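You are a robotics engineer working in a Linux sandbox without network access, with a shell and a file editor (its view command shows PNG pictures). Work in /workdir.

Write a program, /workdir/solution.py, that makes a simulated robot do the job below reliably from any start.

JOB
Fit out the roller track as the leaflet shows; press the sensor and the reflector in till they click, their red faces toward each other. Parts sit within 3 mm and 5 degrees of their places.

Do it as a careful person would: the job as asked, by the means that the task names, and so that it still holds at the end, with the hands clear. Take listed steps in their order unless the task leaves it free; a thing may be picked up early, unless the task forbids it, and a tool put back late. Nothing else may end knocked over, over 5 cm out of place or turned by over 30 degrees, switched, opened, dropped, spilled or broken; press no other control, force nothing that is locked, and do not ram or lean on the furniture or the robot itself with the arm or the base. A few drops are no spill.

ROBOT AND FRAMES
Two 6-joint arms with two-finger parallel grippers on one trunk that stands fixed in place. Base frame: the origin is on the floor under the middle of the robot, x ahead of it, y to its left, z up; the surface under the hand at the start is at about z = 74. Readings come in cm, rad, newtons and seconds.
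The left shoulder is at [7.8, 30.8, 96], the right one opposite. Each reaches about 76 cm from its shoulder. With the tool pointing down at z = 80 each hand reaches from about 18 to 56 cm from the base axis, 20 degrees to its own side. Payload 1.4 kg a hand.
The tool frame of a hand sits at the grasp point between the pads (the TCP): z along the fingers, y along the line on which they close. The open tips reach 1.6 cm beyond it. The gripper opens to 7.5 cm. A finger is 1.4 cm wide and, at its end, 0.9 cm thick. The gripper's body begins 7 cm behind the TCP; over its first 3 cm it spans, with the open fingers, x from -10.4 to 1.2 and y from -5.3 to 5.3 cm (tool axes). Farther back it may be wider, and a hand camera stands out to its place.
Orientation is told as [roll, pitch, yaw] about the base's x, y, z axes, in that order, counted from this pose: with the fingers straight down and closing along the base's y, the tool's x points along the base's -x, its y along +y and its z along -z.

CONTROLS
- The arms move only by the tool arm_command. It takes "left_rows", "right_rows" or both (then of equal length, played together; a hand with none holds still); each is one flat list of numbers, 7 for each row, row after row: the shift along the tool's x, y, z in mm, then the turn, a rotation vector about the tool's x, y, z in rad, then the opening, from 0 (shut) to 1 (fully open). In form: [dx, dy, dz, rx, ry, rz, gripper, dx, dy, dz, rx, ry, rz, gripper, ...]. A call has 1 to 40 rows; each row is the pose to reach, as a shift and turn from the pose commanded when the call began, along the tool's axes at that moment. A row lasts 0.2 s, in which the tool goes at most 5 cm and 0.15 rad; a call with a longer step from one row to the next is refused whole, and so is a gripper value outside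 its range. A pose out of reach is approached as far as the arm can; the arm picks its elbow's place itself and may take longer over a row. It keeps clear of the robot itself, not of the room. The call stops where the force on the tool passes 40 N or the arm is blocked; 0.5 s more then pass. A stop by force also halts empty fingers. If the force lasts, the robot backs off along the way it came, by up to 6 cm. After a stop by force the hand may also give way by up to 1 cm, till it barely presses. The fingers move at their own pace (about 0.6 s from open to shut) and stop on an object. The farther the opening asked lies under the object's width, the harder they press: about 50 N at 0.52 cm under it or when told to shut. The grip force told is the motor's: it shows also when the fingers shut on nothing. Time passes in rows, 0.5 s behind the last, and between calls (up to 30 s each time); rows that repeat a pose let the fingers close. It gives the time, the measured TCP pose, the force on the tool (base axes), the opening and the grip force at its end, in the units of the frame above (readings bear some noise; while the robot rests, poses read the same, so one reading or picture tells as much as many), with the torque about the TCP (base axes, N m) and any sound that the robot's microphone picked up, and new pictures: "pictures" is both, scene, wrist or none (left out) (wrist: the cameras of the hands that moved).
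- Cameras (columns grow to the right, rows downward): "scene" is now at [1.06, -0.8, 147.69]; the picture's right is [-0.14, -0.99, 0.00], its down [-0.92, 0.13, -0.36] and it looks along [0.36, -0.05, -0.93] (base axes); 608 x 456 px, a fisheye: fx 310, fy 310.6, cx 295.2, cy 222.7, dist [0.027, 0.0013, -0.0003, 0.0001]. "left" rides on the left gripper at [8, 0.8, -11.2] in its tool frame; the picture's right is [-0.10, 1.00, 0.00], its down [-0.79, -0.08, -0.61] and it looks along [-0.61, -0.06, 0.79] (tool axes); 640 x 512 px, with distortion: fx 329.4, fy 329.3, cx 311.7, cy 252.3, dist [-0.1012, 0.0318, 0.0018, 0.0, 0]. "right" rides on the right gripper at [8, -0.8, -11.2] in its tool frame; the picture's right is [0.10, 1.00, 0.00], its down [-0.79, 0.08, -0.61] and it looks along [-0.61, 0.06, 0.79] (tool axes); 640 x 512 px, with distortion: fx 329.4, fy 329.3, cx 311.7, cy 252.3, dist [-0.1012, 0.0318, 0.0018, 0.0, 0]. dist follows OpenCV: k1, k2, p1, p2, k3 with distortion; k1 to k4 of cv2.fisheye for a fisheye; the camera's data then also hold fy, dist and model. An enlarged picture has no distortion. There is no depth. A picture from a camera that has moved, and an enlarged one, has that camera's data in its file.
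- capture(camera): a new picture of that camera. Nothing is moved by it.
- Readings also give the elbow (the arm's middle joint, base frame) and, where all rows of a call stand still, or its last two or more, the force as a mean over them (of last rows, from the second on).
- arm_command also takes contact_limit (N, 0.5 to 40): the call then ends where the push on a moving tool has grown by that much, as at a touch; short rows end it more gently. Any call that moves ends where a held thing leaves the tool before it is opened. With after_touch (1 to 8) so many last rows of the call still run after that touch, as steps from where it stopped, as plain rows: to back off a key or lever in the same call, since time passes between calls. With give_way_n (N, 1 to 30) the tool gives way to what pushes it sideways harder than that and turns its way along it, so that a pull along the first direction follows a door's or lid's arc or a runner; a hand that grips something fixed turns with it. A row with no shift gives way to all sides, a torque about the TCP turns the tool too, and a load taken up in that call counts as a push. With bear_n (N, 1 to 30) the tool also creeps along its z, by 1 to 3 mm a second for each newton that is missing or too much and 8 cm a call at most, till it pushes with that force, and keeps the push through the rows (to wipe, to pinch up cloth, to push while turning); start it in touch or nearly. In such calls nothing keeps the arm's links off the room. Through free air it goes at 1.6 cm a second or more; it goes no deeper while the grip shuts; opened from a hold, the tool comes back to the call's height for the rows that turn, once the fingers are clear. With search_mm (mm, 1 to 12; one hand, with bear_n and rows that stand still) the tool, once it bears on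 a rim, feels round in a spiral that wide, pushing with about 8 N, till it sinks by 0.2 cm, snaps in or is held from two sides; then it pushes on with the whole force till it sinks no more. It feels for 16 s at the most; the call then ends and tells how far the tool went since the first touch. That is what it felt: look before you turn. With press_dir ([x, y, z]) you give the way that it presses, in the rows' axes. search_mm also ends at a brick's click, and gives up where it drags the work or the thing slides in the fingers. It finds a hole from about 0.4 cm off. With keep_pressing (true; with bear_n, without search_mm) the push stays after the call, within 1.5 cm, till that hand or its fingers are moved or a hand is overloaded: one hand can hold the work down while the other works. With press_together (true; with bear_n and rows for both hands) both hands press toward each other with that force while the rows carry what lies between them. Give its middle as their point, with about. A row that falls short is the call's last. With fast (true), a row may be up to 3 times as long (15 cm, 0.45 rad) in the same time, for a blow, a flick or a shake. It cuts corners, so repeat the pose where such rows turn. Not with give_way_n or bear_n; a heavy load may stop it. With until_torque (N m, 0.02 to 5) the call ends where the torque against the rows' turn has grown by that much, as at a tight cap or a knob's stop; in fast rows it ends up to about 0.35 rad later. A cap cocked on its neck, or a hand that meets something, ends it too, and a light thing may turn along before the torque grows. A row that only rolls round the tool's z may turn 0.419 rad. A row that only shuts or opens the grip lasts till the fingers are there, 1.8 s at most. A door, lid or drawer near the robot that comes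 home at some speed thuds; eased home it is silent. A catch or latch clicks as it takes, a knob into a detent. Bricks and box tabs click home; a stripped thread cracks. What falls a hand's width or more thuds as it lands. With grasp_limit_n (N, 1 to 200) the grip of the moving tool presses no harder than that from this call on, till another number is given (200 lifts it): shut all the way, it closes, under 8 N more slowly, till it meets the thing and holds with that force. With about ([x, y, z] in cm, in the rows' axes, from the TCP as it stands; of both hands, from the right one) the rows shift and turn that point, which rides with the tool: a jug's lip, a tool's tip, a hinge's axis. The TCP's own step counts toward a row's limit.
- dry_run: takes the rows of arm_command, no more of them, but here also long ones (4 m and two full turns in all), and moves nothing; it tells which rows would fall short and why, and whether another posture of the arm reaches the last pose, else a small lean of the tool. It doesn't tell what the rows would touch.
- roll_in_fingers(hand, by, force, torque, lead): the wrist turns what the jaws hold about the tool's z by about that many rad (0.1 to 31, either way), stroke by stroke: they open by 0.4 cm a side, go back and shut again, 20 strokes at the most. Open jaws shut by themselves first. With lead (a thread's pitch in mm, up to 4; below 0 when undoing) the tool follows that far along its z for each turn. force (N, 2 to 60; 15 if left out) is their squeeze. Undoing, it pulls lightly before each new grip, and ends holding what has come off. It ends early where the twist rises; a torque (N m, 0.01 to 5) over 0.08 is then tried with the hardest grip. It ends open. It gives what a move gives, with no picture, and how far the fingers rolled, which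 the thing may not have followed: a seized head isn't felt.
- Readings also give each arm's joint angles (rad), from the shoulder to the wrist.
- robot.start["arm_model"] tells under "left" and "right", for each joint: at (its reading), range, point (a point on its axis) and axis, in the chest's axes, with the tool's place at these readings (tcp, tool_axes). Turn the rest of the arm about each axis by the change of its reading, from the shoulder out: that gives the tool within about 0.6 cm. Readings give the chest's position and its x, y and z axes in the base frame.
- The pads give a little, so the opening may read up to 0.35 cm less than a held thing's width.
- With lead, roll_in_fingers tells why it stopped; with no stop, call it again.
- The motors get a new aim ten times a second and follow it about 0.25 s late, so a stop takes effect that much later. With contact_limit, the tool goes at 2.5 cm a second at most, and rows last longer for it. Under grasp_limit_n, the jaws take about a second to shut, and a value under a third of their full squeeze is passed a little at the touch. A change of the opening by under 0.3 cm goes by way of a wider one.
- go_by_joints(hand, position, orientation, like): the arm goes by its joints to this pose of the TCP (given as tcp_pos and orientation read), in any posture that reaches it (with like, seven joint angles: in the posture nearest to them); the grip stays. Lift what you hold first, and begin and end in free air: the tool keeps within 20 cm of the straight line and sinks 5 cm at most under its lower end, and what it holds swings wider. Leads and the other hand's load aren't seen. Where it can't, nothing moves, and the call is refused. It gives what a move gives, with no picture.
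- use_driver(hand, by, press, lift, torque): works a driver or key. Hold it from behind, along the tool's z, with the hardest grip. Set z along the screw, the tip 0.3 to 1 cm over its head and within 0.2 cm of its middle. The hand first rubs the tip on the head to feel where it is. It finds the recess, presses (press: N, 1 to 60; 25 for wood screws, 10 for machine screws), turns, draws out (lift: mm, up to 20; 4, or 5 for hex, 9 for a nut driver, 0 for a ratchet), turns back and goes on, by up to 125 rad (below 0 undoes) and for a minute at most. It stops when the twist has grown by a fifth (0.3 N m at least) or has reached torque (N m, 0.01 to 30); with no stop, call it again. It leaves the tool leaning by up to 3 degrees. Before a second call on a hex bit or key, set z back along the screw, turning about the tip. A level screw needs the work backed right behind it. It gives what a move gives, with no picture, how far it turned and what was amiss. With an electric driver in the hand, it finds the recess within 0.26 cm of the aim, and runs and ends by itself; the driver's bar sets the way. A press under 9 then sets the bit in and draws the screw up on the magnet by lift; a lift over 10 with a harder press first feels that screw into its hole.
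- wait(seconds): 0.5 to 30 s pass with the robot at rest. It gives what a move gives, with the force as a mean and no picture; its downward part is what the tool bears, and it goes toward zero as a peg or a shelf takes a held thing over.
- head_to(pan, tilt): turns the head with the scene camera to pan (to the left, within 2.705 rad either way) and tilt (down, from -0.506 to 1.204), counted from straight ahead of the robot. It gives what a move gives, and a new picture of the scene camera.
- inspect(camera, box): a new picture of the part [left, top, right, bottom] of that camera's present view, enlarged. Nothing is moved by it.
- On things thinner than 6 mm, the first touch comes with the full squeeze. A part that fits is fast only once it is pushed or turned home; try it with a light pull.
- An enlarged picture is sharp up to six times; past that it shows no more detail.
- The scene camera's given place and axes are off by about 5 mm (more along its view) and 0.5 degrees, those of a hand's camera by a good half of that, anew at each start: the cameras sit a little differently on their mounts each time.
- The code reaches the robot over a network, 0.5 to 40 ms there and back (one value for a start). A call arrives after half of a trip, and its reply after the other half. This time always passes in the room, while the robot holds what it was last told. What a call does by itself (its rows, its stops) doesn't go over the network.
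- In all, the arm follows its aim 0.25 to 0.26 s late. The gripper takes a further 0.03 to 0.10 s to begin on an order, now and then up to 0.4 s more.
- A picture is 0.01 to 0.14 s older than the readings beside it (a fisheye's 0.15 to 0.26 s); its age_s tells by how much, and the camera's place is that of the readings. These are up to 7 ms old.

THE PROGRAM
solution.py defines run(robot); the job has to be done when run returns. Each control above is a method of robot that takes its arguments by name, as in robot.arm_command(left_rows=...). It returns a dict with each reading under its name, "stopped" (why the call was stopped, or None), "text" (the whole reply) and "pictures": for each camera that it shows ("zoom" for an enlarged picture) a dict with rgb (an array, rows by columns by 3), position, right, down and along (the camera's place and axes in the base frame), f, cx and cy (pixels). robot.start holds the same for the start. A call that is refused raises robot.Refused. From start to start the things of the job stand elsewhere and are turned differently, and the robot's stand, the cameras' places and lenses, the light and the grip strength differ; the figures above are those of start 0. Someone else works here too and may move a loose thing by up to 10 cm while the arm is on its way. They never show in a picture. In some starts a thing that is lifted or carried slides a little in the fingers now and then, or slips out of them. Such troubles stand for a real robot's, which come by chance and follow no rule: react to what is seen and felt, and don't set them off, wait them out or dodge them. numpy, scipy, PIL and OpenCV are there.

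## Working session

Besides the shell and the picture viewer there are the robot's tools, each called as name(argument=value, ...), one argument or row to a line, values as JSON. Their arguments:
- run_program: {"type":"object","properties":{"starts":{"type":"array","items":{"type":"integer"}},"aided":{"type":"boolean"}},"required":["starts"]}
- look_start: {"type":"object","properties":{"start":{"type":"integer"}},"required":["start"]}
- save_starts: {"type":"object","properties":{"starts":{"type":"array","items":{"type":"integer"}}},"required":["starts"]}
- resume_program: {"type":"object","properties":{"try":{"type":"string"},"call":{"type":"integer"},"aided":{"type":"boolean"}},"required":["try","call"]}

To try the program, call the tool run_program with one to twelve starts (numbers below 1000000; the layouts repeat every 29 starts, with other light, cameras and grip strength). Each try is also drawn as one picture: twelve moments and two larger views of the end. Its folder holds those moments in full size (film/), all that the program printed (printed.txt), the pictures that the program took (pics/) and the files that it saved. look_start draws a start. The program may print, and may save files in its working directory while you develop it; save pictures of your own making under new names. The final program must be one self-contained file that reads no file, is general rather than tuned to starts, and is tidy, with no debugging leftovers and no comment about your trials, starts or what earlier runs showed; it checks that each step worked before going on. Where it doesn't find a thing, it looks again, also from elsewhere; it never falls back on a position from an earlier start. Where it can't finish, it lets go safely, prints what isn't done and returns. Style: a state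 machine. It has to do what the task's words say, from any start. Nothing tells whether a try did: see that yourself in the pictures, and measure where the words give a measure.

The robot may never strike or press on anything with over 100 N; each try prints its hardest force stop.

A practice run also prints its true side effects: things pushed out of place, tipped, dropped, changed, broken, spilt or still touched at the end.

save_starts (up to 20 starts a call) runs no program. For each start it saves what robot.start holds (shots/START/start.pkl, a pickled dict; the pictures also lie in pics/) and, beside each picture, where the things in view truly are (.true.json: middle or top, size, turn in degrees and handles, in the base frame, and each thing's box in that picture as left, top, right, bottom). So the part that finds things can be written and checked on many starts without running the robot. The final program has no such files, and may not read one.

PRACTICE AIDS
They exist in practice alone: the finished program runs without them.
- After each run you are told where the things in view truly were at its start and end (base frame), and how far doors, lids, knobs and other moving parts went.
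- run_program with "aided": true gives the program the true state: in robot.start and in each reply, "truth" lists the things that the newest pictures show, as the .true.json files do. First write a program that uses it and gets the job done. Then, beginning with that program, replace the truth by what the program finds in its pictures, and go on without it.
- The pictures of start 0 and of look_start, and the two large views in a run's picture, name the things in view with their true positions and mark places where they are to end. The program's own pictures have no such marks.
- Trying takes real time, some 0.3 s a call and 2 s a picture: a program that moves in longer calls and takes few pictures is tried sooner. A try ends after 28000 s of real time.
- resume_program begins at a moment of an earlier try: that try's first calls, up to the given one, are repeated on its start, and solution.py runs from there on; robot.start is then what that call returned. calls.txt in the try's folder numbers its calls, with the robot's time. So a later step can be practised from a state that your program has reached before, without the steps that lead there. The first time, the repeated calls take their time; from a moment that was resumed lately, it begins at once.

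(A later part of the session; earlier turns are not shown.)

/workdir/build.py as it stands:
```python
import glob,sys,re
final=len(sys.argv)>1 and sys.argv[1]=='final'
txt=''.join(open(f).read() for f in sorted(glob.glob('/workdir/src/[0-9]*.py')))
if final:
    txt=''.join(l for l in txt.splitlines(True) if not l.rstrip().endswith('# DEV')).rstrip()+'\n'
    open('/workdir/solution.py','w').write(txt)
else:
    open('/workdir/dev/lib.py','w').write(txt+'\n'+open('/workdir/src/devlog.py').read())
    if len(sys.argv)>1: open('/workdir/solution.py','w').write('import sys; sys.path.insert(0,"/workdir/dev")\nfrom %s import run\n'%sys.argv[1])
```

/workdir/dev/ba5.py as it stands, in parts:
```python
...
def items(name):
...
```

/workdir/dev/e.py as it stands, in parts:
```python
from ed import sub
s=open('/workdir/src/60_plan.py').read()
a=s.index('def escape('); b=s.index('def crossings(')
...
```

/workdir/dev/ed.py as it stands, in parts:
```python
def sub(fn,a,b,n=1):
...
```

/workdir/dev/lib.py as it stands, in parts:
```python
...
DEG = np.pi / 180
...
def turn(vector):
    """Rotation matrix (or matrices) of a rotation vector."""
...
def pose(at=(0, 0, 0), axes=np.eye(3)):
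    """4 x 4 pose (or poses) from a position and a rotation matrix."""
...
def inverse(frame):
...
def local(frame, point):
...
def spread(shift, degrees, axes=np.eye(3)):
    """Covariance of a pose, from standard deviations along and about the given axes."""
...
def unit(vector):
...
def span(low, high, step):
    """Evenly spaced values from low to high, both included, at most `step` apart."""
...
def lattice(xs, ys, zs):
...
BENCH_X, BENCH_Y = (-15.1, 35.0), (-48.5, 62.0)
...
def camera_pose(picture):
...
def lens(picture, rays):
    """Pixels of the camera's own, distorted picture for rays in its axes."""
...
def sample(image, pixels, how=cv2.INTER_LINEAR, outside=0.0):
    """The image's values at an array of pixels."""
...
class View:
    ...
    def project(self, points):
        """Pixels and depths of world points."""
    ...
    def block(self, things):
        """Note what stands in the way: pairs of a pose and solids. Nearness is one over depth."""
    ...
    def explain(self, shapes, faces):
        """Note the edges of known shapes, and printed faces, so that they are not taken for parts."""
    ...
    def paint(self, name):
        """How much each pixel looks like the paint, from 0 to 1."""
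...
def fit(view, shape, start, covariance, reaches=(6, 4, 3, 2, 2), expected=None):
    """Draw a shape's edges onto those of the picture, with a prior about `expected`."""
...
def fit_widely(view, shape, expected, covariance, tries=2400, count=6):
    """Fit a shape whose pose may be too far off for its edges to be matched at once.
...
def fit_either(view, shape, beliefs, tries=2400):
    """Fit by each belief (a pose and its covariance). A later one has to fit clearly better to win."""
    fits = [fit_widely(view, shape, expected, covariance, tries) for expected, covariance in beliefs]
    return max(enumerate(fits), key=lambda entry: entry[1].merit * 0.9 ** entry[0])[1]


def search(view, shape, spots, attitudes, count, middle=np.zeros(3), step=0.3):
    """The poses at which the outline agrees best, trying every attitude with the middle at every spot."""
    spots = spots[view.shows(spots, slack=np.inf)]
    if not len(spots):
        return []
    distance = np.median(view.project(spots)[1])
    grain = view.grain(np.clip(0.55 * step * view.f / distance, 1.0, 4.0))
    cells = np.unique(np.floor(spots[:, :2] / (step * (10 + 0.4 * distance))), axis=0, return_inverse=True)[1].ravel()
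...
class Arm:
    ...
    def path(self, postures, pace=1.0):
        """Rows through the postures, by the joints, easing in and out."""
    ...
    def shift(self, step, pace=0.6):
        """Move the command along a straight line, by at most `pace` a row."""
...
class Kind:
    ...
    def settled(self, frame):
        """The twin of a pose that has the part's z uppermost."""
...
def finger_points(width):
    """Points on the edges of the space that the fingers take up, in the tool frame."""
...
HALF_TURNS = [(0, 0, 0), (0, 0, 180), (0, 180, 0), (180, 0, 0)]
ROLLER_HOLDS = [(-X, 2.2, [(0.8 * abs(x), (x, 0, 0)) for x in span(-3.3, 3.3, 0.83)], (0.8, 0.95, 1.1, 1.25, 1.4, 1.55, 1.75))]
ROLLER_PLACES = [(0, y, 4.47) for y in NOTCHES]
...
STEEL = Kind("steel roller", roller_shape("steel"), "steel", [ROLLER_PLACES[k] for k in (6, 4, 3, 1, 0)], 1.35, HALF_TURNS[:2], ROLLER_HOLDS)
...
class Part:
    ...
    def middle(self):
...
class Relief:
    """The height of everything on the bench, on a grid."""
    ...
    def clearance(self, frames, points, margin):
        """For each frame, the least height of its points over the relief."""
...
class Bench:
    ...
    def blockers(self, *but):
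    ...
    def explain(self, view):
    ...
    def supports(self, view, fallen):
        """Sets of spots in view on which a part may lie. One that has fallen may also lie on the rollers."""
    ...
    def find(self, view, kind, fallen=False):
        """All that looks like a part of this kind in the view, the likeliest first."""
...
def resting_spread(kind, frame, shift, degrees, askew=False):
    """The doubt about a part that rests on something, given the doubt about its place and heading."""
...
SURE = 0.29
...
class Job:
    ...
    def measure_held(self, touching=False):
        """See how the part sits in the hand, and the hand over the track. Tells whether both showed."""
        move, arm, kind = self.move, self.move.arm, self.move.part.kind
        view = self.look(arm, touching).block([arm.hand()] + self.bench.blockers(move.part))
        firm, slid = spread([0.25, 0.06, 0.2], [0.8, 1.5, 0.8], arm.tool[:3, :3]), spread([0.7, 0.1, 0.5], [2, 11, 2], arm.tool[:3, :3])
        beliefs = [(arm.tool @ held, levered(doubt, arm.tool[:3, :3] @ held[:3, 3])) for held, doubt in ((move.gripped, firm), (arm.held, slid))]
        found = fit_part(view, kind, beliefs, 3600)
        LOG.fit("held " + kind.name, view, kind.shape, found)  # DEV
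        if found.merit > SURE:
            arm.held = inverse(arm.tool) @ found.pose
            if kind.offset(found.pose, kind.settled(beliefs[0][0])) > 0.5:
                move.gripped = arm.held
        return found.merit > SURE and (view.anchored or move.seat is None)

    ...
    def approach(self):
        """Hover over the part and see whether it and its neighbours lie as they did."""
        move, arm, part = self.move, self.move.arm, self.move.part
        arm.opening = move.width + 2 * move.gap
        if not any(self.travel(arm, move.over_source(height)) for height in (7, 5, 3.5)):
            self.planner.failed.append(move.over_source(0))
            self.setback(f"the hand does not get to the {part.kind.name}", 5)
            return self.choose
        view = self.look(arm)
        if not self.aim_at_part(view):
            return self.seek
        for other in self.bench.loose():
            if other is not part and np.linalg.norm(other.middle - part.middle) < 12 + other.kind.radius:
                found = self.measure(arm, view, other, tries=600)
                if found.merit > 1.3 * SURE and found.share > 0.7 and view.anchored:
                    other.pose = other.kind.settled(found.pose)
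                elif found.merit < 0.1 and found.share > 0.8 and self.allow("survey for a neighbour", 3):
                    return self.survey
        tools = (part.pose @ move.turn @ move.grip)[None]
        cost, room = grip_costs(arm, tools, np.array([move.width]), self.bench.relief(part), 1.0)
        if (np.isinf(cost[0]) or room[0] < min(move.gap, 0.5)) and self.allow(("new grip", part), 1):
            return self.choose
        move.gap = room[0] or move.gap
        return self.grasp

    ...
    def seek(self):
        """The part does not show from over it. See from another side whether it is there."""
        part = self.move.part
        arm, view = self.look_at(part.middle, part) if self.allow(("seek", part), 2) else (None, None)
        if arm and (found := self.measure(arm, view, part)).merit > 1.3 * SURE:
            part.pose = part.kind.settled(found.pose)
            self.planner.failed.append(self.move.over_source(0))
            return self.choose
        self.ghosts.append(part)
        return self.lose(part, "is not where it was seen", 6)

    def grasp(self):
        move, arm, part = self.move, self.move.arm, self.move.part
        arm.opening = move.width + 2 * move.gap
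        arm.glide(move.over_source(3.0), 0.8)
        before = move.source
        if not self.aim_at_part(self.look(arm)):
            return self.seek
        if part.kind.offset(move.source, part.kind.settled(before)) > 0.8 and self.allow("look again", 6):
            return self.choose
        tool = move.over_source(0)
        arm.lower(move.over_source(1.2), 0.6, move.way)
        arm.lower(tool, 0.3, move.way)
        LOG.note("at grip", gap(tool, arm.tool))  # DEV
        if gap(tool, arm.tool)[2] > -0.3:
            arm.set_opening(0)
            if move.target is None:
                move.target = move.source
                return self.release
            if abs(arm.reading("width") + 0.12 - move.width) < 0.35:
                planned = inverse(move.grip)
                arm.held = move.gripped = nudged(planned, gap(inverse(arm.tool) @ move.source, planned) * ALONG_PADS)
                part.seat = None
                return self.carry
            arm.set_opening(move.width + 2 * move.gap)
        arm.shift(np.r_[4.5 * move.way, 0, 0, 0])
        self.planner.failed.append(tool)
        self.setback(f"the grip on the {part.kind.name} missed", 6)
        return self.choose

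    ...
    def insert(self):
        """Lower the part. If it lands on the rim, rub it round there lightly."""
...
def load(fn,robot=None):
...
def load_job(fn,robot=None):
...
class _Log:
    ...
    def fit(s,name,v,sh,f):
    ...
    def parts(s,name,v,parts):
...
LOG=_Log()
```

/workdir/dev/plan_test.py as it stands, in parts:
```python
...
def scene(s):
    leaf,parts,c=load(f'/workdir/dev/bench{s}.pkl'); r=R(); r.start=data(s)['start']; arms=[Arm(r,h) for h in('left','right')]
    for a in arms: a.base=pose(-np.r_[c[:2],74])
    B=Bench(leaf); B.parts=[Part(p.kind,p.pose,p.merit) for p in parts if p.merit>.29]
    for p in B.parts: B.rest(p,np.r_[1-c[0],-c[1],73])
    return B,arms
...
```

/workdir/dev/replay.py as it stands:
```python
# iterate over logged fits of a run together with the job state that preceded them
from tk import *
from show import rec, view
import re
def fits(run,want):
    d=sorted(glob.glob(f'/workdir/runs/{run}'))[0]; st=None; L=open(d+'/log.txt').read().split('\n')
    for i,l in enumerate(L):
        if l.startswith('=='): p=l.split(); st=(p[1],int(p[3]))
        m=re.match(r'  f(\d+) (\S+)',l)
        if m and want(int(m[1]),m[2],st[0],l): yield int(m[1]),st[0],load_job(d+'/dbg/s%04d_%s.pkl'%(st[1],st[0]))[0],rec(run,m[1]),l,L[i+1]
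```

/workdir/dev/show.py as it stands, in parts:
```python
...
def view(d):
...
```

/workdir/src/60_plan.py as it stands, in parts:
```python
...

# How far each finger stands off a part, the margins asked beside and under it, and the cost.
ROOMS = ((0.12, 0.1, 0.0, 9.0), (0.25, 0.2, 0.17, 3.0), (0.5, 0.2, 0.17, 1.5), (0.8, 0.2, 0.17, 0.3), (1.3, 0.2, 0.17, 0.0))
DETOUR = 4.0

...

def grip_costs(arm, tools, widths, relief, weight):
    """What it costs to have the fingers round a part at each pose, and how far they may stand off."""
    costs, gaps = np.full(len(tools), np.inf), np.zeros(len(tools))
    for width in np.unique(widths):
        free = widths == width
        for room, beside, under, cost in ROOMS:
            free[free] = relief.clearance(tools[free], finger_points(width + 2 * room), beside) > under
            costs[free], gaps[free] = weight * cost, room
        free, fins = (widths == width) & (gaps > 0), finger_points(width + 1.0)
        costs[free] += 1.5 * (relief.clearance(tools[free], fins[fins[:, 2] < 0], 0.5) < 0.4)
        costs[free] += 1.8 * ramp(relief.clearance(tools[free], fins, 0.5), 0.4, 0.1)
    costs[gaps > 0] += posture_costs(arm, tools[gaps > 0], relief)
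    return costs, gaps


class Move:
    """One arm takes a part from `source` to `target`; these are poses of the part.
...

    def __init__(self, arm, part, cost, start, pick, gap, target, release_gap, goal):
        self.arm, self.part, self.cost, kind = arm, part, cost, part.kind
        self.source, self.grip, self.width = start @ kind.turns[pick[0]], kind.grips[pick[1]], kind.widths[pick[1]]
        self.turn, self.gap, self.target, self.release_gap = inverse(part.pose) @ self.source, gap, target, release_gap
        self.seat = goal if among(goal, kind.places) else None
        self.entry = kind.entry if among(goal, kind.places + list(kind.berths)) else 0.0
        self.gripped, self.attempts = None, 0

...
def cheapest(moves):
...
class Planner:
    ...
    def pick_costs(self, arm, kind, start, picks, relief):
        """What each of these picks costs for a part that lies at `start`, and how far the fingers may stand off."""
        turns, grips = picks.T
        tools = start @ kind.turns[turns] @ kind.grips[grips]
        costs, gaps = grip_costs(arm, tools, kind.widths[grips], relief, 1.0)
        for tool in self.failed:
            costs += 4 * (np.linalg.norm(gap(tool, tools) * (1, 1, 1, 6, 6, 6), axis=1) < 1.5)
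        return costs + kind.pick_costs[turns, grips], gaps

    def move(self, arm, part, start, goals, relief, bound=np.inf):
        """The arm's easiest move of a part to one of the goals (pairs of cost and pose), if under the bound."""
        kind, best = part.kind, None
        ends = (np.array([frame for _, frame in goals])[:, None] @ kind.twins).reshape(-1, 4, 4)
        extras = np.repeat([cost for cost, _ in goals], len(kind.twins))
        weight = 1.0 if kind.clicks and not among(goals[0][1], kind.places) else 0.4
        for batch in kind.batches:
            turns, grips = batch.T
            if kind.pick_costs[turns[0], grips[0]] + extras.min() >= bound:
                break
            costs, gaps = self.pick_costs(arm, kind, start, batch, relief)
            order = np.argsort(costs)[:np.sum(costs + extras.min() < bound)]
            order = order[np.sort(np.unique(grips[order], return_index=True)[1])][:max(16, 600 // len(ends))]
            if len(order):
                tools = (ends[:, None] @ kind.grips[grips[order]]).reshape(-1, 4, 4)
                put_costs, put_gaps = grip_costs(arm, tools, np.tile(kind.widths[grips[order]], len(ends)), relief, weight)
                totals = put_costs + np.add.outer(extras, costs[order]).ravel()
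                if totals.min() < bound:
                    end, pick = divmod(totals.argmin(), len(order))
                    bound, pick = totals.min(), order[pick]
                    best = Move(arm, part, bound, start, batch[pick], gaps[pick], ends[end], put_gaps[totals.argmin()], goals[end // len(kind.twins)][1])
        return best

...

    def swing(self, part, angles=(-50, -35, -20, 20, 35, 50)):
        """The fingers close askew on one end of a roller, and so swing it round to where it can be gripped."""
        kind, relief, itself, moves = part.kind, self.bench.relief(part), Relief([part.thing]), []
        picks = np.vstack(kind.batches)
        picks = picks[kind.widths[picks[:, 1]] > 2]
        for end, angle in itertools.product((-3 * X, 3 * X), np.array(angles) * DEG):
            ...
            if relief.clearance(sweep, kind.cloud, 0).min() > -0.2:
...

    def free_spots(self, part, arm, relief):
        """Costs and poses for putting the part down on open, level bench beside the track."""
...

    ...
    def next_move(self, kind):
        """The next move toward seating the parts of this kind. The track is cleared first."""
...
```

View /workdir/pics/show.png

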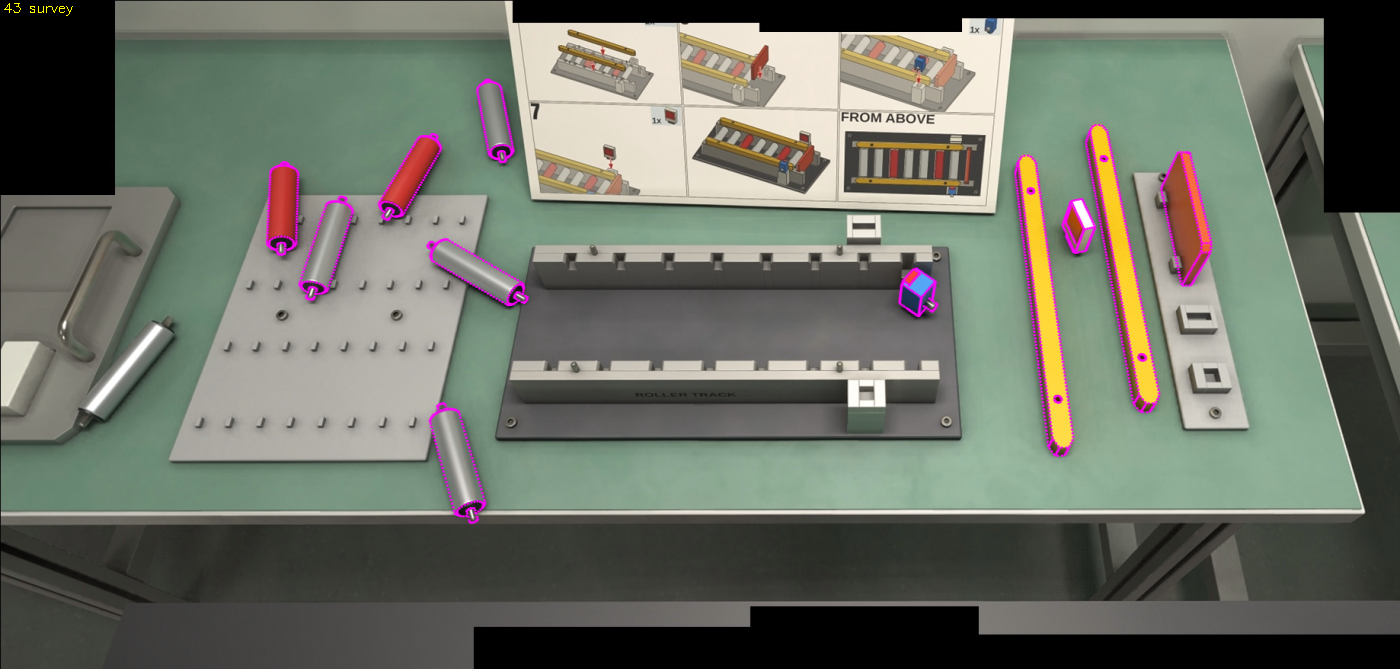

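```bash
cd /workdir && cat > dev/t2.py <<'EOF'
from replay import *
for n,st,job,d,l,_ in fits('028_start9',lambda n,k,s,l:n==43):
    v=view(d); B=job.bench; B.parts[:]=[]; v.nearness=v.void; v.block(B.blockers()); B.explain(v)
    for p in B.find(v,STEEL): print(p.middle.round(1),'%.2f'%p.merit)
    f=pose((-3.15,48.9,1.1),turn(Z*159.6*DEG)); r=fit(v,STEEL.shape,f,spread(.3,3)); print(r.pose[:3,3],r.edges,r.paint,r.share)
    v.known*=0; r=fit(v,STEEL.shape,f,spread(.3,3)); print(r.pose[:3,3],r.edges,r.paint,r.share)
    S=B.supports(v,False)[0]; print(S[np.linalg.norm(S[:,:2]-f[:2,3],axis=1)<.5])
EOF
python dev/t2.py
```

```text
[ 8.2 35.7  1.7] 0.75
[ 5.7 22.2  1.6] 0.69
[-10.8  20.7   1.1] 0.66
[22.7 24.1  1.1] 0.63
[-3.2 48.8  1.3] 0.50
[16.2 30.5  1.2] 0.18
[-3.07 48.96  1.01] 0.6192810998743622 0.809067087307854 1.0
[-3.07 48.96  1.01] 0.6298010623381416 0.809067087307854 1.0
[[-3.54 48.81  0.  ]
 [-3.54 49.11  0.  ]
 [-3.25 48.51  0.  ]
 [-3.25 48.81  0.  ]
 [-3.25 49.11  0.  ]
 [-2.95 48.51  0.  ]
 [-2.95 48.81  0.  ]
 [-2.95 49.11  0.  ]]
```

```bash
cd /workdir && cat > dev/t2.py <<'EOF'
from replay import *
for n,st,job,d,l,_ in fits('028_start9',lambda n,k,s,l:n in(43,54)):
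    v=view(d); B=job.bench; B.parts[:]=[]; v.nearness=v.void; v.block(B.blockers()); B.explain(v)
    for fallen in (False,True):
        print([(p.middle.round(1).tolist(),'%.2f'%p.merit) for p in B.find(v,STEEL,fallen)])
    kind=STEEL; yaws=turn(np.outer(span(0,np.pi,min(0.26,0.55/kind.radius))[:-1],Z)); spots=B.supports(v,False)[0]
    likely=spots[sample(v.paint('steel'),v.project(spots+Z*2.2)[0])>.65]
    print(likely[np.linalg.norm(likely[:,:2]-(-3.15,48.9),axis=1)<.8].round(1).tolist())
    for i,s in enumerate(search(v,kind.shape,likely+Z*1.1,yaws,33,kind.middle)):
        if np.linalg.norm(s[:2,3]-(-3.15,48.9))<4:
            r=fit(v,kind.shape,s,resting_spread(kind,s,.4,5,True),(5,4,3,2,2)); print(i,s[:3,3].round(1),np.degrees(np.arctan2(s[1,0],s[0,0])).round(),r.pose[:3,3].round(1),'%.2f'%r.merit)
    print(job.fallen)
EOF
python dev/t2.py
```

```text
[([8.2, 35.7, 1.7], '0.75'), ([5.7, 22.2, 1.6], '0.69'), ([-10.8, 20.7, 1.1], '0.66'), ([22.7, 24.1, 1.1], '0.63'), ([-3.2, 48.8, 1.3], '0.50'), ([16.2, 30.5, 1.2], '0.18')]
[([8.2, 35.7, 1.7], '0.76'), ([5.7, 22.2, 1.6], '0.69'), ([-10.8, 20.7, 1.1], '0.66'), ([22.7, 24.1, 1.1], '0.64'), ([-3.2, 48.8, 1.3], '0.50'), ([2.7, -6.9, 6.4], '0.25'), ([2.5, 0.8, 6.5], '0.16')]
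[[-3.8, 48.5, 0.0], [-3.8, 48.8, 0.0], [-3.8, 49.1, 0.0], [-3.5, 48.2, 0.0], [-3.5, 48.5, 0.0], [-3.5, 48.8, 0.0], [-3.5, 49.1, 0.0], [-3.5, 49.4, 0.0], [-3.2, 48.2, 0.0], [-3.2, 48.5, 0.0], [-3.2, 48.8, 0.0], [-3.2, 49.1, 0.0], [-3.2, 49.4, 0.0], [-2.9, 48.2, 0.0], [-2.9, 48.5, 0.0], [-2.9, 48.8, 0.0], [-2.9, 49.1, 0.0], [-2.6, 48.5, 0.0], [-2.6, 48.8, 0.0], [-2.6, 49.1, 0.0]]
1 [-3.2 48.5  1.1] 156.0 [-3.2 48.7  0.9] 0.27
10 [-3.5 47.9  1.1] 174.0 [-3.6 47.9  1.1] 0.13
23 [-1.5 47.6  1.1] 156.0 [-1.4 47.5  1. ] 0.05
25 [-4.1 49.4  1.1] 150.0 [-4.1 49.4  1. ] 0.18
26 [-2.6 50.   1.1] 162.0 [-2.5 50.2  1.1] 0.21
{<lib.Kind object at 0x7f189a6f3b10>}
[([8.2, 35.7, 1.7], '0.76'), ([5.7, 22.2, 1.6], '0.69'), ([-10.8, 20.7, 1.1], '0.66'), ([22.7, 24.1, 1.1], '0.65'), ([-3.3, 48.5, 1.1], '0.28')]
[([8.2, 35.7, 1.7], '0.76'), ([5.7, 22.2, 1.6], '0.68'), ([-10.8, 20.7, 1.1], '0.66'), ([22.7, 24.1, 1.1], '0.66'), ([-3.3, 48.5, 1.1], '0.30'), ([2.6, -6.9, 6.6], '0.26'), ([2.9, 8.7, 6.3], '0.19'), ([2.7, 1.0, 6.4], '0.18')]
[[-3.8, 48.5, 0.0], [-3.8, 48.8, 0.0], [-3.8, 49.1, 0.0], [-3.5, 48.2, 0.0], [-3.5, 48.5, 0.0], [-3.5, 48.8, 0.0], [-3.5, 49.1, 0.0], [-3.5, 49.4, 0.0], [-3.2, 48.2, 0.0], [-3.2, 48.5, 0.0], [-3.2, 48.8, 0.0], [-3.2, 49.1, 0.0], [-3.2, 49.4, 0.0], [-2.9, 48.2, 0.0], [-2.9, 48.5, 0.0], [-2.9, 48.8, 0.0], [-2.9, 49.1, 0.0], [-2.9, 49.4, 0.0], [-2.6, 48.5, 0.0], [-2.6, 48.8, 0.0], [-2.6, 49.1, 0.0]]
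1 [-3.2 48.5  1.1] 156.0 [-3.2 48.6  0.9] 0.30
10 [-3.5 47.9  1.1] 174.0 [-3.6 47.9  1.1] 0.12
20 [-2.9 49.1  1.1] 144.0 [-2.9 49.2  0.9] 0.24
22 [-1.5 47.6  1.1] 156.0 [-1.5 47.6  1. ] 0.05
30 [-4.4 49.4  1.1] 150.0 [-4.4 49.3  1.1] 0.12
31 [-3.2 48.2  1.1] 0.0 [-3.3 48.2  1.1] 0.10
{<lib.Kind object at 0x7f189a6f3b10>}
```

```bash
cd /workdir && cat > /tmp/e1.py <<'EOF'
import sys; sys.path.insert(0,'/workdir/dev')
from ed import sub
sub('vision','''    """Fit by each belief (a pose and its covariance). A later one has to fit clearly better to win."""
    fits = [fit_widely(view, shape, expected, covariance, tries) for expected, covariance in beliefs]
''','''    """Fit by each belief (a pose and its covariance). A later one has to fit clearly better to win.

    Each fit is also tried shifted sideways, since a highlight or a shadow may have passed for an edge.
    """
    fits = []
    for expected, covariance in beliefs:
        found = fit_widely(view, shape, expected, covariance, tries)
        across = unit(np.cross(found.pose[:3, np.ptp(shape.corners, axis=0).argmax()], found.pose[:3, 3] - view.eye))
        shifts = np.outer([-1.2, -0.6, 0.6, 1.2], across) * np.sqrt(across @ covariance[:3, :3] @ across)
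        shifted = max((fit(view, shape, start, covariance, (4, 3, 2, 2), expected) for start in pose(shifts) @ found.pose), key=lambda other: other.merit)
        fits.append(shifted if shifted.merit > 1.1 * found.merit else found)
''')
sub('job','''            if move.target is None:
                move.target = move.source
                return self.release
            if abs(''','''            if move.target is not None and abs(''')
sub('job','''        arm.shift(np.r_[4.5 * move.way, 0, 0, 0])
''','''        arm.shift(np.r_[4.5 * move.way, 0, 0, 0])
        if move.target is None:
            return self.survey
''')
sub('job','.merit > 1.3 * SURE:\n            part.pose = part.kind.settled(found.pose)\n            self.planner','.merit > SURE:\n            part.pose = part.kind.settled(found.pose)\n            self.planner')
sub('job','grip_costs(arm, tools, np.array([move.width]), self.bench.relief(part), 1.0)','grip_costs(arm, tools, np.array([move.width]), self.bench.relief(part))')
sub('plan','''# How far each finger stands off a part, the margins asked beside and under it, and the cost.
ROOMS = ((0.12,''','''# How far each finger stands off a part, the margins asked beside and under it, and the cost.
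# The first is a last resort for picking up: a finger may graze what is next to the part.
ROOMS = ((0.1, 0.0, -0.2, 20.0), (0.12,''')
sub('plan','def grip_costs(arm, tools, widths, relief, weight):','def grip_costs(arm, tools, widths, relief, weight=1.0, rooms=ROOMS):')
sub('plan','cost in ROOMS:','cost in rooms:')
sub('plan','kind.widths[grips], relief, 1.0)','kind.widths[grips], relief)')
sub('plan','len(ends)), relief, weight)','len(ends)), relief, weight, ROOMS[1:])')
s=open('/workdir/src/60_plan.py').read(); a=s.index('    def swing('); b=s.index('    def free_spots')
s=s[:a]+'''    def swing(self, part):
        """The fingers close askew on one end of a roller, and so swing it round to where it can be gripped."""
        kind, relief, itself, moves = part.kind, self.bench.relief(part), Relief([part.thing]), []
        picks, room = np.vstack(kind.batches), ROOMS[-1][0]
        grips = kind.turns[picks[:, 0]] @ kind.grips[picks[:, 1]]
        pads = grips[:, 0, 3] - grips[:, 0, 2] * grips[:, 2, 3] / grips[:, 2, 2]
        for end, angle in itertools.product((-2.9, 2.9), np.array([-50, -35, -20, 20, 35, 50]) * DEG):
            sweep = part.pose @ pose(end * X, turn(np.outer(np.linspace(0, angle, 10), Z))) @ pose(-end * X)
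            if relief.clearance(sweep, kind.cloud, 0).min() > -0.2 and sweep[-1, 0, 3] > BENCH_X[0] + 7:
                clear = np.abs(pads - end) < 0.6
                clear[clear] = itself.clearance(sweep[-1] @ grips[clear], finger_points(ROLLER_WIDTH + 2 * room), 0.2) > 0
                for arm in self.arms if clear.any() else ():
                    costs, gaps = self.pick_costs(arm, kind, sweep[-1], picks[clear], relief)
                    costs = np.where(gaps == room, costs + 3 * DETOUR + 6 * abs(angle), np.inf)
                    if np.isfinite(costs.min()):
                        moves.append(Move(arm, part, costs.min(), sweep[-1], picks[clear][costs.argmin()], room))
        return cheapest(moves)

'''+s[b:]
open('/workdir/src/60_plan.py','w').write(s)
sub('plan','pick, gap, target, release_gap, goal):','pick, gap, target=None, release_gap=0.0, goal=None):')
sub('bench','ROLLER_HOLDS = [(-X, 2.2, ','ROLLER_WIDTH = 2.2\nROLLER_HOLDS = [(-X, ROLLER_WIDTH, ')
EOF
python /tmp/e1.py; python build.py; export OMP_NUM_THREADS=1; python dev/t2.py | grep "^\[(" ; python dev/synth.py 1 2000 1000 | grep -v "cost 1\|cost 2[0-7]"; python dev/synth.py 4 600 1000 1135 1184;  python dev/synth.py 5 600 1000 1081; python dev/plan_test.py 2 7 1
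```

```text
[([8.2, 35.7, 1.7], '0.75'), ([5.7, 22.2, 1.6], '0.69'), ([-10.8, 20.7, 1.1], '0.66'), ([22.7, 24.1, 1.1], '0.63'), ([-3.2, 48.8, 1.3], '0.50'), ([16.2, 30.5, 1.2], '0.18')]
[([8.2, 35.7, 1.7], '0.76'), ([5.7, 22.2, 1.6], '0.69'), ([-10.8, 20.7, 1.1], '0.66'), ([22.7, 24.1, 1.1], '0.64'), ([-3.2, 48.8, 1.3], '0.50'), ([2.7, -6.9, 6.4], '0.25'), ([2.5, 0.8, 6.5], '0.16')]
[([8.2, 35.7, 1.7], '0.76'), ([5.7, 22.2, 1.6], '0.69'), ([-10.8, 20.7, 1.1], '0.66'), ([22.7, 24.1, 1.1], '0.65'), ([-3.2, 48.6, 1.4], '0.45')]
[([8.2, 35.7, 1.7], '0.76'), ([5.7, 22.2, 1.6], '0.68'), ([-10.8, 20.7, 1.1], '0.66'), ([22.7, 24.1, 1.1], '0.66'), ([-3.2, 48.6, 1.4], '0.45'), ([2.6, -6.9, 6.6], '0.26'), ([2.9, 8.7, 6.3], '0.19'), ([2.7, 1.0, 6.4], '0.18')]
1274 [40. -1.] at [-3.   5.2  1.9] yaw 90 d 40 NONE
1448 [50. -1.] at [19.2 46.2  1.1] yaw 118 d 65 cost 29 gap 0.12 w2.2
1648 [50. -1.] at [21.8 23.6  1.1] yaw 17 d 66 cost 30 gap 0.12 w2.2
1927 [50.  9.] at [22.  32.1  1.1] yaw 84 d 67 cost 29 gap 0.39 w-50.0
2464 [40. -1.] at [22.3 21.6  1.1] yaw 4 d 57 cost 31 gap 0.12 w2.2
2626 [45. -1.] at [24.9 28.2  1.1] yaw 78 d 64 cost 31 gap 0.35 w-50.0
2725 [45.  4.] at [23.1 45.6  1.1] yaw 114 d 65 cost 30 gap 0.29 w-50.0
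none 1 of 2000 81s
1135 [45. -1.] at [  7.3 -14.2   1.8] yaw 75 d 49 NONE
1184 [45. -1.] at [ 21.  -24.4   1. ] yaw 123 d 60 cost 32 gap 0.10 w1.9
none 1 of 2 0s
1081 [50. -1.] at [ 19.4 -24.1   1. ] yaw 75 d 64 NONE
none 1 of 1 0s
2 70s
 steel roller left from [1.1 9.6 2.0] to [-5.2 31.1 1.7] ASIDE cost 16.6 tilt 15/15 spin -6 pad [-1.6 0.0] depth 1.75 gap 0.80/1.30
 brake roller right from [0.0 5.3 4.5] to [0.0 -6.7 4.5] cost 19.5 tilt 22/22 spin 0 pad [0.0 0.0] depth 0.80 gap 1.30/1.30
 brake roller left from [17.0 29.5 1.1] to [0.0 5.3 4.5] cost 16.9 tilt 29/22 spin 19 pad [0.0 0.0] depth 1.75 gap 0.25/1.30
 steel roller left from [-5.2 31.1 1.7] to [0.0 9.3 4.5] cost 6.6 tilt 15/15 spin 0 pad [0.0 0.0] depth 1.10 gap 1.30/0.50
 steel roller left from [-7.4 46.2 1.2] to [0.0 1.3 4.5] cost 7.7 tilt 29/29 spin -6 pad [0.0 0.0] depth 1.40 gap 1.30/0.50
 steel roller left from [-4.4 21.6 1.2] to [0.0 -2.7 4.5] cost 8.6 tilt 36/37 spin 6 pad [0.0 0.0] depth 1.75 gap 1.30/0.50
 steel roller left from [8.2 4.1 1.9] to [-4.2 29.1 1.7] ASIDE cost 64.9 tilt 15/7 spin -13 pad [5.1 0.0] depth 1.26 gap 0.10/1.30
 steel roller right from [0.0 -2.7 4.5] to [0.0 -10.7 4.5] cost 14.8 tilt 7/7 spin 0 pad [0.0 0.0] depth 0.95 gap 0.50/0.50
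 steel roller left from [-4.2 29.1 1.7] to [0.0 -2.7 4.5] cost 6.8 tilt 30/29 spin 0 pad [-1.6 0.0] depth 1.40 gap 1.30/0.50
7 19s
 brake roller left from [-6.4 20.9 1.2] to [0.0 -6.7 4.5] cost 6.5 tilt 21/22 spin 0 pad [-1.6 0.0] depth 1.55 gap 0.80/1.30
 steel roller left from [25.4 28.4 1.1] to [8.5 38.1 1.7] ASIDE cost 45.9 tilt 26/0 spin 25 pad [-1.6 0.0] depth 1.55 gap 0.12/1.30
 sensor right from [-10.2 -12.0 2.7] to [-4.0 -38.5 1.8] ASIDE cost 7.1 tilt 30/29 spin 0 pad [-0.3 0.0] depth 1.91 gap 0.25/1.30
1 27s
 steel roller left from [0.4 -1.5 2.1] to [-4.2 29.1 1.7] ASIDE cost 14.0 tilt 20/22 spin 0 pad [-0.8 0.0] depth 1.75 gap 0.80/1.30
 reflector right from [-1.0 -14.7 3.7] to [1.3 -38.5 1.8] ASIDE cost -0.7 tilt 8/7 spin 0 pad [0.0 -0.1] depth 0.88 gap 1.30/0.80
 steel roller left from [25.0 36.3 1.1] to [0.0 9.3 4.5] cost 9.3 tilt 44/45 spin 0 pad [0.0 0.0] depth 1.40 gap 1.30/0.50
```

```bash
cd /workdir && cat > /tmp/e1.py <<'EOF'
import sys; sys.path.insert(0,'/workdir/dev')
from ed import sub
s=open('/workdir/src/60_plan.py').read(); a=s.index('    def swing('); b=s.index('    def free_spots')
s=s[:a]+'''    def swing(self, part):
        """The fingers close askew on one end of a roller, and so swing it round to where it can be gripped."""
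        kind, relief, itself, moves = part.kind, self.bench.relief(part), Relief([part.thing]), []
        picks = np.vstack(kind.batches)
        grips = kind.turns[picks[:, 0]] @ kind.grips[picks[:, 1]]
        pads = grips[:, 0, 3] - grips[:, 0, 2] * grips[:, 2, 3] / grips[:, 2, 2]
        for end, angle, room in itertools.product((-2.9, 2.9), np.array([-50, -35, -20, 20, 35, 50]) * DEG, (1.3, 2.5)):
            sweep = part.pose @ pose(end * X, turn(np.outer(np.linspace(0, angle, 10), Z))) @ pose(-end * X)
            if relief.clearance(sweep, kind.cloud, 0).min() > -0.2 and sweep[-1, 0, 3] > BENCH_X[0] + 7:
                clear = np.abs(pads - end) < 0.6
                for obstacles in (itself, relief):
                    clear[clear] = obstacles.clearance(sweep[-1] @ grips[clear], finger_points(ROLLER_WIDTH + 2 * room), 0.2) > 0.17
                for arm in self.arms if clear.any() else ():
                    costs, gaps = self.pick_costs(arm, kind, sweep[-1], picks[clear], relief)
                    costs = np.where(gaps == ROOMS[-1][0], costs + 3 * DETOUR + 6 * abs(angle) + room, np.inf)
                    if np.isfinite(costs.min()):
                        moves.append(Move(arm, part, costs.min(), sweep[-1], picks[clear][costs.argmin()], room))
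        return cheapest(moves)

'''+s[b:]
open('/workdir/src/60_plan.py','w').write(s)
sub('job','''        move.gap = room[0] or move.gap
''','''        if move.target is not None:
            move.gap = room[0] or move.gap
''')
EOF
python /tmp/e1.py; python build.py; export OMP_NUM_THREADS=1; python dev/synth.py 1 2000 1000 | grep -v "cost 1\|cost 2[0-6]"; python dev/plan_test.py 7
cat > dev/t2.py <<'EOF'
from plan_test import *
job,_=load_job('runs/027_start7/dbg/s0339_choose.pkl'); LOG.echo=1
P=job.planner; m=P.next_move(STEEL); print(m and LOG.move(m))
EOF
python dev/t2.py
```

```text
1008 [45. -6.] at [25.4 47.   1.1] yaw 124 d 65 cost 28 gap 0.46 w-35.0
1023 [50.  9.] at [15.9 37.7  1.1] yaw 96 d 62 cost 28 gap 0.11 w-50.0
1274 [40. -1.] at [-3.   5.2  1.9] yaw 90 d 40 NONE
1275 [45. -1.] at [24.5 38.5  1.1] yaw 103 d 64 cost 28 gap 0.52 w-50.0
1448 [50. -1.] at [19.2 46.2  1.1] yaw 118 d 65 cost 29 gap 0.12 w2.2
1510 [45. -1.] at [25.  41.3  1.1] yaw 93 d 65 cost 27 gap 0.66 w-50.0
1648 [50. -1.] at [21.8 23.6  1.1] yaw 17 d 66 cost 30 gap 0.12 w2.2
1793 [45. -1.] at [25.8 31.3  1.1] yaw 92 d 65 cost 28 gap 0.53 w-50.0
1927 [50.  9.] at [22.  32.1  1.1] yaw 84 d 67 cost 30 gap 1.11 w-50.0
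1955 [45.  4.] at [25.4 26.1  1.1] yaw 58 d 64 cost 27 gap 0.53 w-35.0
2047 [45.  9.] at [23.4 23.1  1.1] yaw 14 d 62 cost 27 gap 0.12 w2.2
2053 [45. -1.] at [25.  40.   1.1] yaw 106 d 65 cost 28 gap 0.62 w-35.0
2464 [40. -1.] at [22.3 21.6  1.1] yaw 4 d 57 cost 31 gap 0.12 w2.2
2495 [45. -6.] at [25.1 43.8  1.1] yaw 97 d 65 cost 28 gap 0.75 w-50.0
2626 [45. -1.] at [24.9 28.2  1.1] yaw 78 d 64 cost 31 gap 0.64 w-50.0
2638 [45. -6.] at [25.7 37.7  1.1] yaw 85 d 65 cost 27 gap 0.71 w-50.0
2725 [45.  4.] at [23.1 45.6  1.1] yaw 114 d 65 cost 31 gap 0.88 w-50.0
2838 [ 45. -11.] at [25.6 41.6  1.1] yaw 89 d 65 cost 28 gap 0.72 w-50.0
none 1 of 2000 96s
7 29s
 brake roller left from [-6.4 20.9 1.2] to [0.0 -6.7 4.5] cost 6.5 tilt 21/22 spin 0 pad [-1.6 0.0] depth 1.55 gap 0.80/1.30
 steel roller left from [25.4 28.4 1.1] to [23.6 30.1 1.1] SWING -50 cost 32.3 tilt 37/37 spin -7 pad [3.3 0.0] depth 1.75 gap 2.50/0.00
 steel roller left from [23.6 30.1 1.1] to [0.0 -10.7 4.5] cost 6.7 tilt 37/37 spin 0 pad [0.0 0.0] depth 1.25 gap 1.30/0.50
 sensor right from [-10.2 -12.0 2.7] to [-4.0 -38.5 1.8] ASIDE cost 7.1 tilt 30/29 spin 0 pad [-0.3 0.0] depth 1.91 gap 0.25/1.30
  MOVE steel roller left from [30.8 29.1 1.1] to [0.0 -2.7 4.5] cost 43.0 tilt 44/37 spin -25 pad [-0.8 0.0] depth 1.75 gap 0.10/0.50
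None
```

```bash
cd /workdir && sed -n '/f173/,/f186/p' runs/027_start14/log.txt | cut -c1-200; python dev/show.py 027_start14 175 177 178 182 183 185 -s480
```

```text
  f173 locate e0.61 p1.00 s0.23 at[0.13 -0.16 0.06][-0.1 0.0 -0.1] sd[0.026 0.008 0.031]
  f174 part end stop e0.54 p0.93 s0.74 at[-0.02 -14.32 5.70][-0.4 0.3 -0.2] sd[0.058 0.012 0.049]
  # placed [0.02 0.02 0.05][0.4 -0.3 0.2]
== choose call 519 t 928 real 682
  MOVE sensor left from [-10.8 -22.7 2.6] to [-7.4 -10.7 6.2] cost 1.9 tilt 22/22 spin 0 pad [0.0 -0.3] depth 2.02 gap 1.30/1.30
== approach call 519 t 928 real 682
  c520 r n19  at[-28.67 -57.83 25.75] lag[0.20 0.01 0.20] w3.42 F[0 1 -2] 
  c521 l n30  at[-11.25 -22.69 11.71] lag[0.01 0.04 -0.20] w4.55 F[-3 15 -2] 
  f175 locate e0.64 p1.00 s0.29 at[0.06 -0.10 0.18][0.1 -0.4 0.2] sd[0.037 0.009 0.034]
  f176 part sensor e0.58 p0.93 s1.00 at[-10.46 -22.79 0.71][-2.9 0.6 85.4] sd[0.095 0.040 0.140]
== grasp call 522 t 940 real 689
  c523 l n7  at[-11.06 -22.49 6.81] lag[0.06 -0.08 0.19] w4.55 F[2 -6 -0] 
  f177 locate e0.03 p1.00 s0.26 at[0.07 -0.07 0.01][-0.0 -0.0 -0.1] sd[0.121 0.066 0.053]
  f178 locate e0.06 p1.00 s0.33 at[0.01 -0.02 -0.08][-0.3 0.2 -0.0] sd[0.088 0.040 0.034]
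  f179 part sensor e0.02 p0.17 s1.00 at[-10.65 -22.60 1.01][-0.0 0.0 85.5] sd[0.192 0.095 0.132]
== seek call 525 t 943 real 692
  # PRECAUTION ('seek', <lib.Part object at 0x7f6bc8a1bee0>)
  c526 l n3  at[-11.15 -22.42 9.55] lag[0.16 -0.15 0.45] w4.55 F[-1 6 -2] 
  c527 l n32  at[-29.57 52.49 25.65] lag[0.04 0.24 -0.10] w4.55 F[-1 -3 -3] 
  c528 r n17  at[-6.97 -21.16 14.42] lag[-0.05 0.00 -0.26] w7.48 F[2 -0 2] 
  f180 locate e0.62 p1.00 s0.43 at[-0.37 -0.16 -0.28][-0.5 0.5 0.2] sd[0.011 0.009 0.021]
  f181 part sensor e0.55 p0.74 s1.00 at[-10.55 -22.75 0.59][-4.0 -1.4 86.3] sd[0.028 0.046 0.304]
== choose call 529 t 956 real 698
  MOVE sensor left from [-10.6 -22.7 2.2] to [-7.4 -10.7 6.2] cost 3.1 tilt 41/37 spin -3 pad [0.0 -0.9] depth 2.36 gap 1.30/1.30
== approach call 529 t 956 real 698
  c530 r n17  at[-28.45 -57.81 24.99] lag[-0.01 -0.11 0.33] w7.48 F[0 1 -2] 
  c531 l n31  at[-11.35 -22.59 11.29] lag[0.05 -0.01 -0.23] w4.55 F[-1 -0 2] 
  f182 locate e0.09 p1.00 s0.39 at[0.16 -0.03 0.19][-0.0 -0.3 0.2] sd[0.119 0.035 0.045]
  f183 locate e0.15 p1.00 s0.47 at[0.17 -0.11 0.07][-0.2 -0.2 0.3] sd[0.074 0.020 0.026]
  f184 part sensor e0.03 p0.18 s1.00 at[-11.24 -22.79 0.99][0.0 0.0 86.4] sd[0.182 0.082 0.131]
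== seek call 533 t 967 real 706
  # PRECAUTION ('seek', <lib.Part object at 0x7f6bc8a1bee0>)
  c534 l n31  at[-29.72 52.34 25.55] lag[-0.17 0.13 0.04] w4.55 F[1 -3 -2] 
  c535 r n34  at[-10.22 -20.20 14.31] lag[-0.01 -0.03 -0.17] w7.48 F[4 3 2] 
  f185 locate e0.63 p1.00 s0.14 at[-0.10 -0.22 -0.29][-0.4 0.1 0.1] sd[0.013 0.017 0.039]
  f186 part sensor e0.63 p0.92 s1.00 at[-10.80 -22.71 1.00][0.0 -0.1 86.5] sd[0.035 0.023 0.058]
```

View /workdir/pics/show.png

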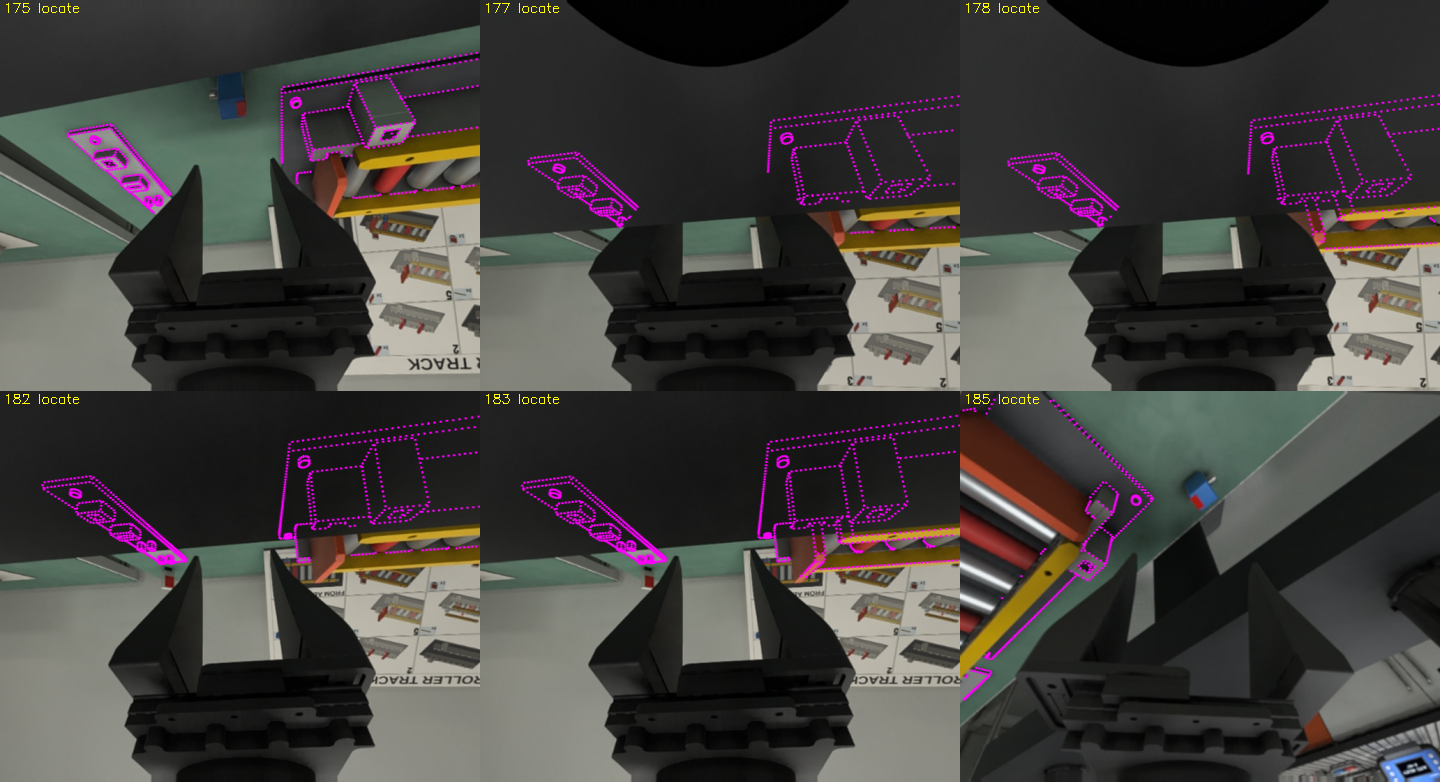

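```bash
cd /workdir && cat > dev/t2.py <<'EOF'
from replay import *
planes=[]
for n,st,job,d,l,_ in fits('027_start14',lambda n,k,s,l:n in(175,177,182)):
    v=view(d); k=v.size[1]/480; pts={175:[(5,117),(470,27)],177:[(5,235),(470,206)],182:[(5,565-391),(470,531-391)]}[n]
    cam=inverse(job.arms[0].base)@v.camera
    r=np.array([[(u*k-v.centre[0])/v.f,(w*k-v.centre[1])/v.f,1] for u,w in pts])@cam[:3,:3].T
    nrm=unit(np.cross(*r)); print(n,cam[:3,3].round(1),nrm.round(3)); planes.append((nrm,nrm@cam[:3,3],cam[1,3]))
A=np.array([[n[0],n[2]] for n,_,_ in planes]); b=np.array([o-n[1]*y for n,o,y in planes]); x=np.linalg.lstsq(A,b,rcond=None); print(x[0],A@x[0]-b)
print(job.arms[0].chain.points.round(1))
EOF
python dev/t2.py; python -c "
import cv2
im=cv2.imread('/workdir/start0/pics/000_scene.png'); cv2.imwrite('/workdir/pics/s.png',cv2.resize(im,None,fx=1.6,fy=1.6))"; ls runs/027_start14/pics | head -8
```

```text
175 [ 12.8 -17.6  92.9] [0.85 0.   0.53]
177 [ 12.8 -17.3  87.6] [ 0.37 -0.01  0.93]
182 [ 11.  -17.6  88.4] [ 0.34 -0.    0.94]
[17.1  86.04] [-0.    0.09 -0.09]
[[  6.   30.   91.9]
 [  7.9  29.5  96. ]
 [ 13.1  28.1 121.9]
 [ 37.4  21.5 122.4]
 [ 41.2  20.5 115. ]
 [ 37.4  21.5 111.4]]
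000_left.json
000_left.png
000_right.json
000_right.png
000_scene.json
000_scene.png
004_scene.json
004_scene.png
```

View /workdir/pics/s.png

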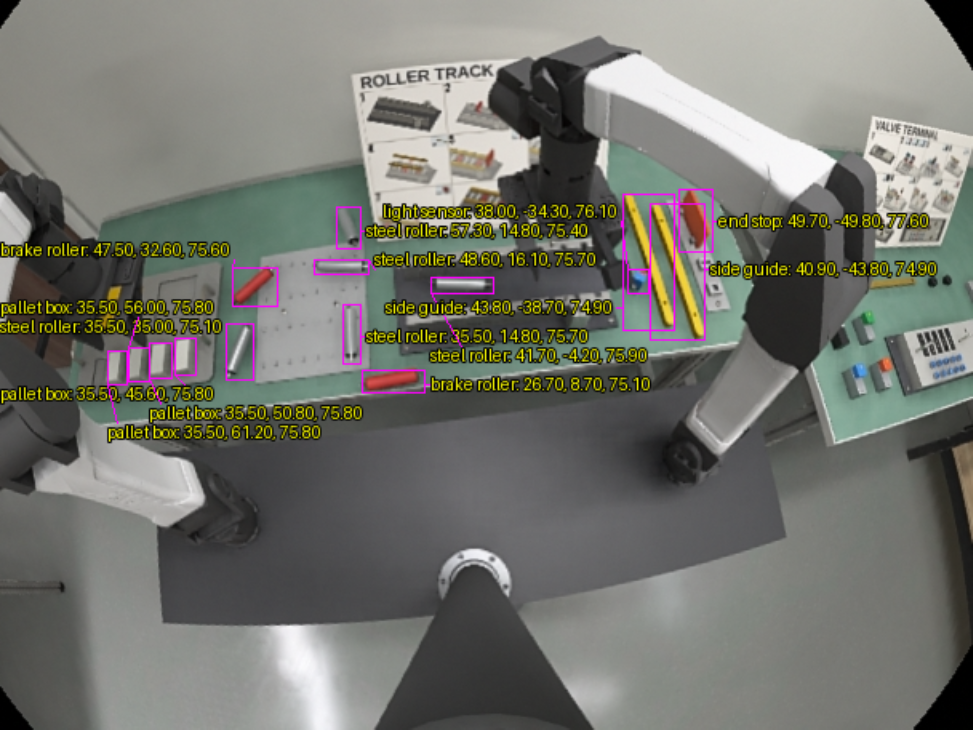

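```bash
cd /workdir && cat > dev/t2.py <<'EOF'
from tk import *
import json
p=json.load(open('start0/pics/000_scene.json')); p={**p,**p.get('camera',{})} if isinstance(p.get('camera'),dict) else p
print({k:v for k,v in p.items()})
cam=camera_pose(p); G=lattice(span(-20,30,.1),span(-50,50,.1),[86.]); uv=lens(p,local(cam,G))
for q in [(165,622),(785,538),(760,400),(157,480),(450,425),(475,582),(225,515),(258,515),(690,462),(660,462)]:
    print(q,G[np.linalg.norm(uv-np.array(q)/1.6,axis=1).argmin()].round(1))
EOF
python dev/t2.py; grep -n "Bench(" -r src dev/*.py | cut -c1-150
```

```text
{'position': [1.06, -0.8, 147.69], 'right': [-0.1388, -0.9903, 0.0], 'down': [-0.923, 0.1294, -0.3624], 'along': [0.3588, -0.0503, -0.932], 'f': 310.0, 'cx': 295.2, 'cy': 222.7, 'fy': 310.6, 'dist': [0.027, 0.0013, -0.0003, 0.0001], 'model': 'fisheye', 'age_s': 0.225}
(165, 622) [-7.2 41.9 86. ]
(785, 538) [ -7.5 -42.8  86. ]
(760, 400) [ 12.4 -44.2  86. ]
(157, 480) [12.6 42.3 86. ]
(450, 425) [15.9  0.  86. ]
(475, 582) [-3.9 -0.4 86. ]
(225, 515) [ 7.2 31.2 86. ]
(258, 515) [ 6.9 26.3 86. ]
(690, 462) [  6.  -30.6  86. ]
(660, 462) [  6.8 -26.3  86. ]
src/70_job.py:162:                self.bench = Bench(leaflet)
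src/devlog.py:29:    if job.bench: job.bench.fixed=Bench(job.bench.leaflet).fixed
dev/lib.py:1756:                self.bench = Bench(leaflet)
dev/lib.py:2100:    if job.bench: job.bench.fixed=Bench(job.bench.leaflet).fixed
dev/mkbench.py:9:    D=data(s); B=Bench(leaf(View(D['leaflet'],H[s]).block([(np.eye(4),TRACK_BULK)]))); tint=View(D['zooms'][2],H[s]).measure_tint((1,
dev/plan_test.py:7:    B=Bench(leaf); B.parts=[Part(p.kind,p.pose,p.merit) for p in parts if p.merit>.29]
dev/survey_test.py:9:    D=data(s); B=Bench(leaf(View(D['leaflet'],H[s]).block([(np.eye(4),TRACK_BULK)]))); tint=View(D['zooms'][2],H[s]).measure_tint
```

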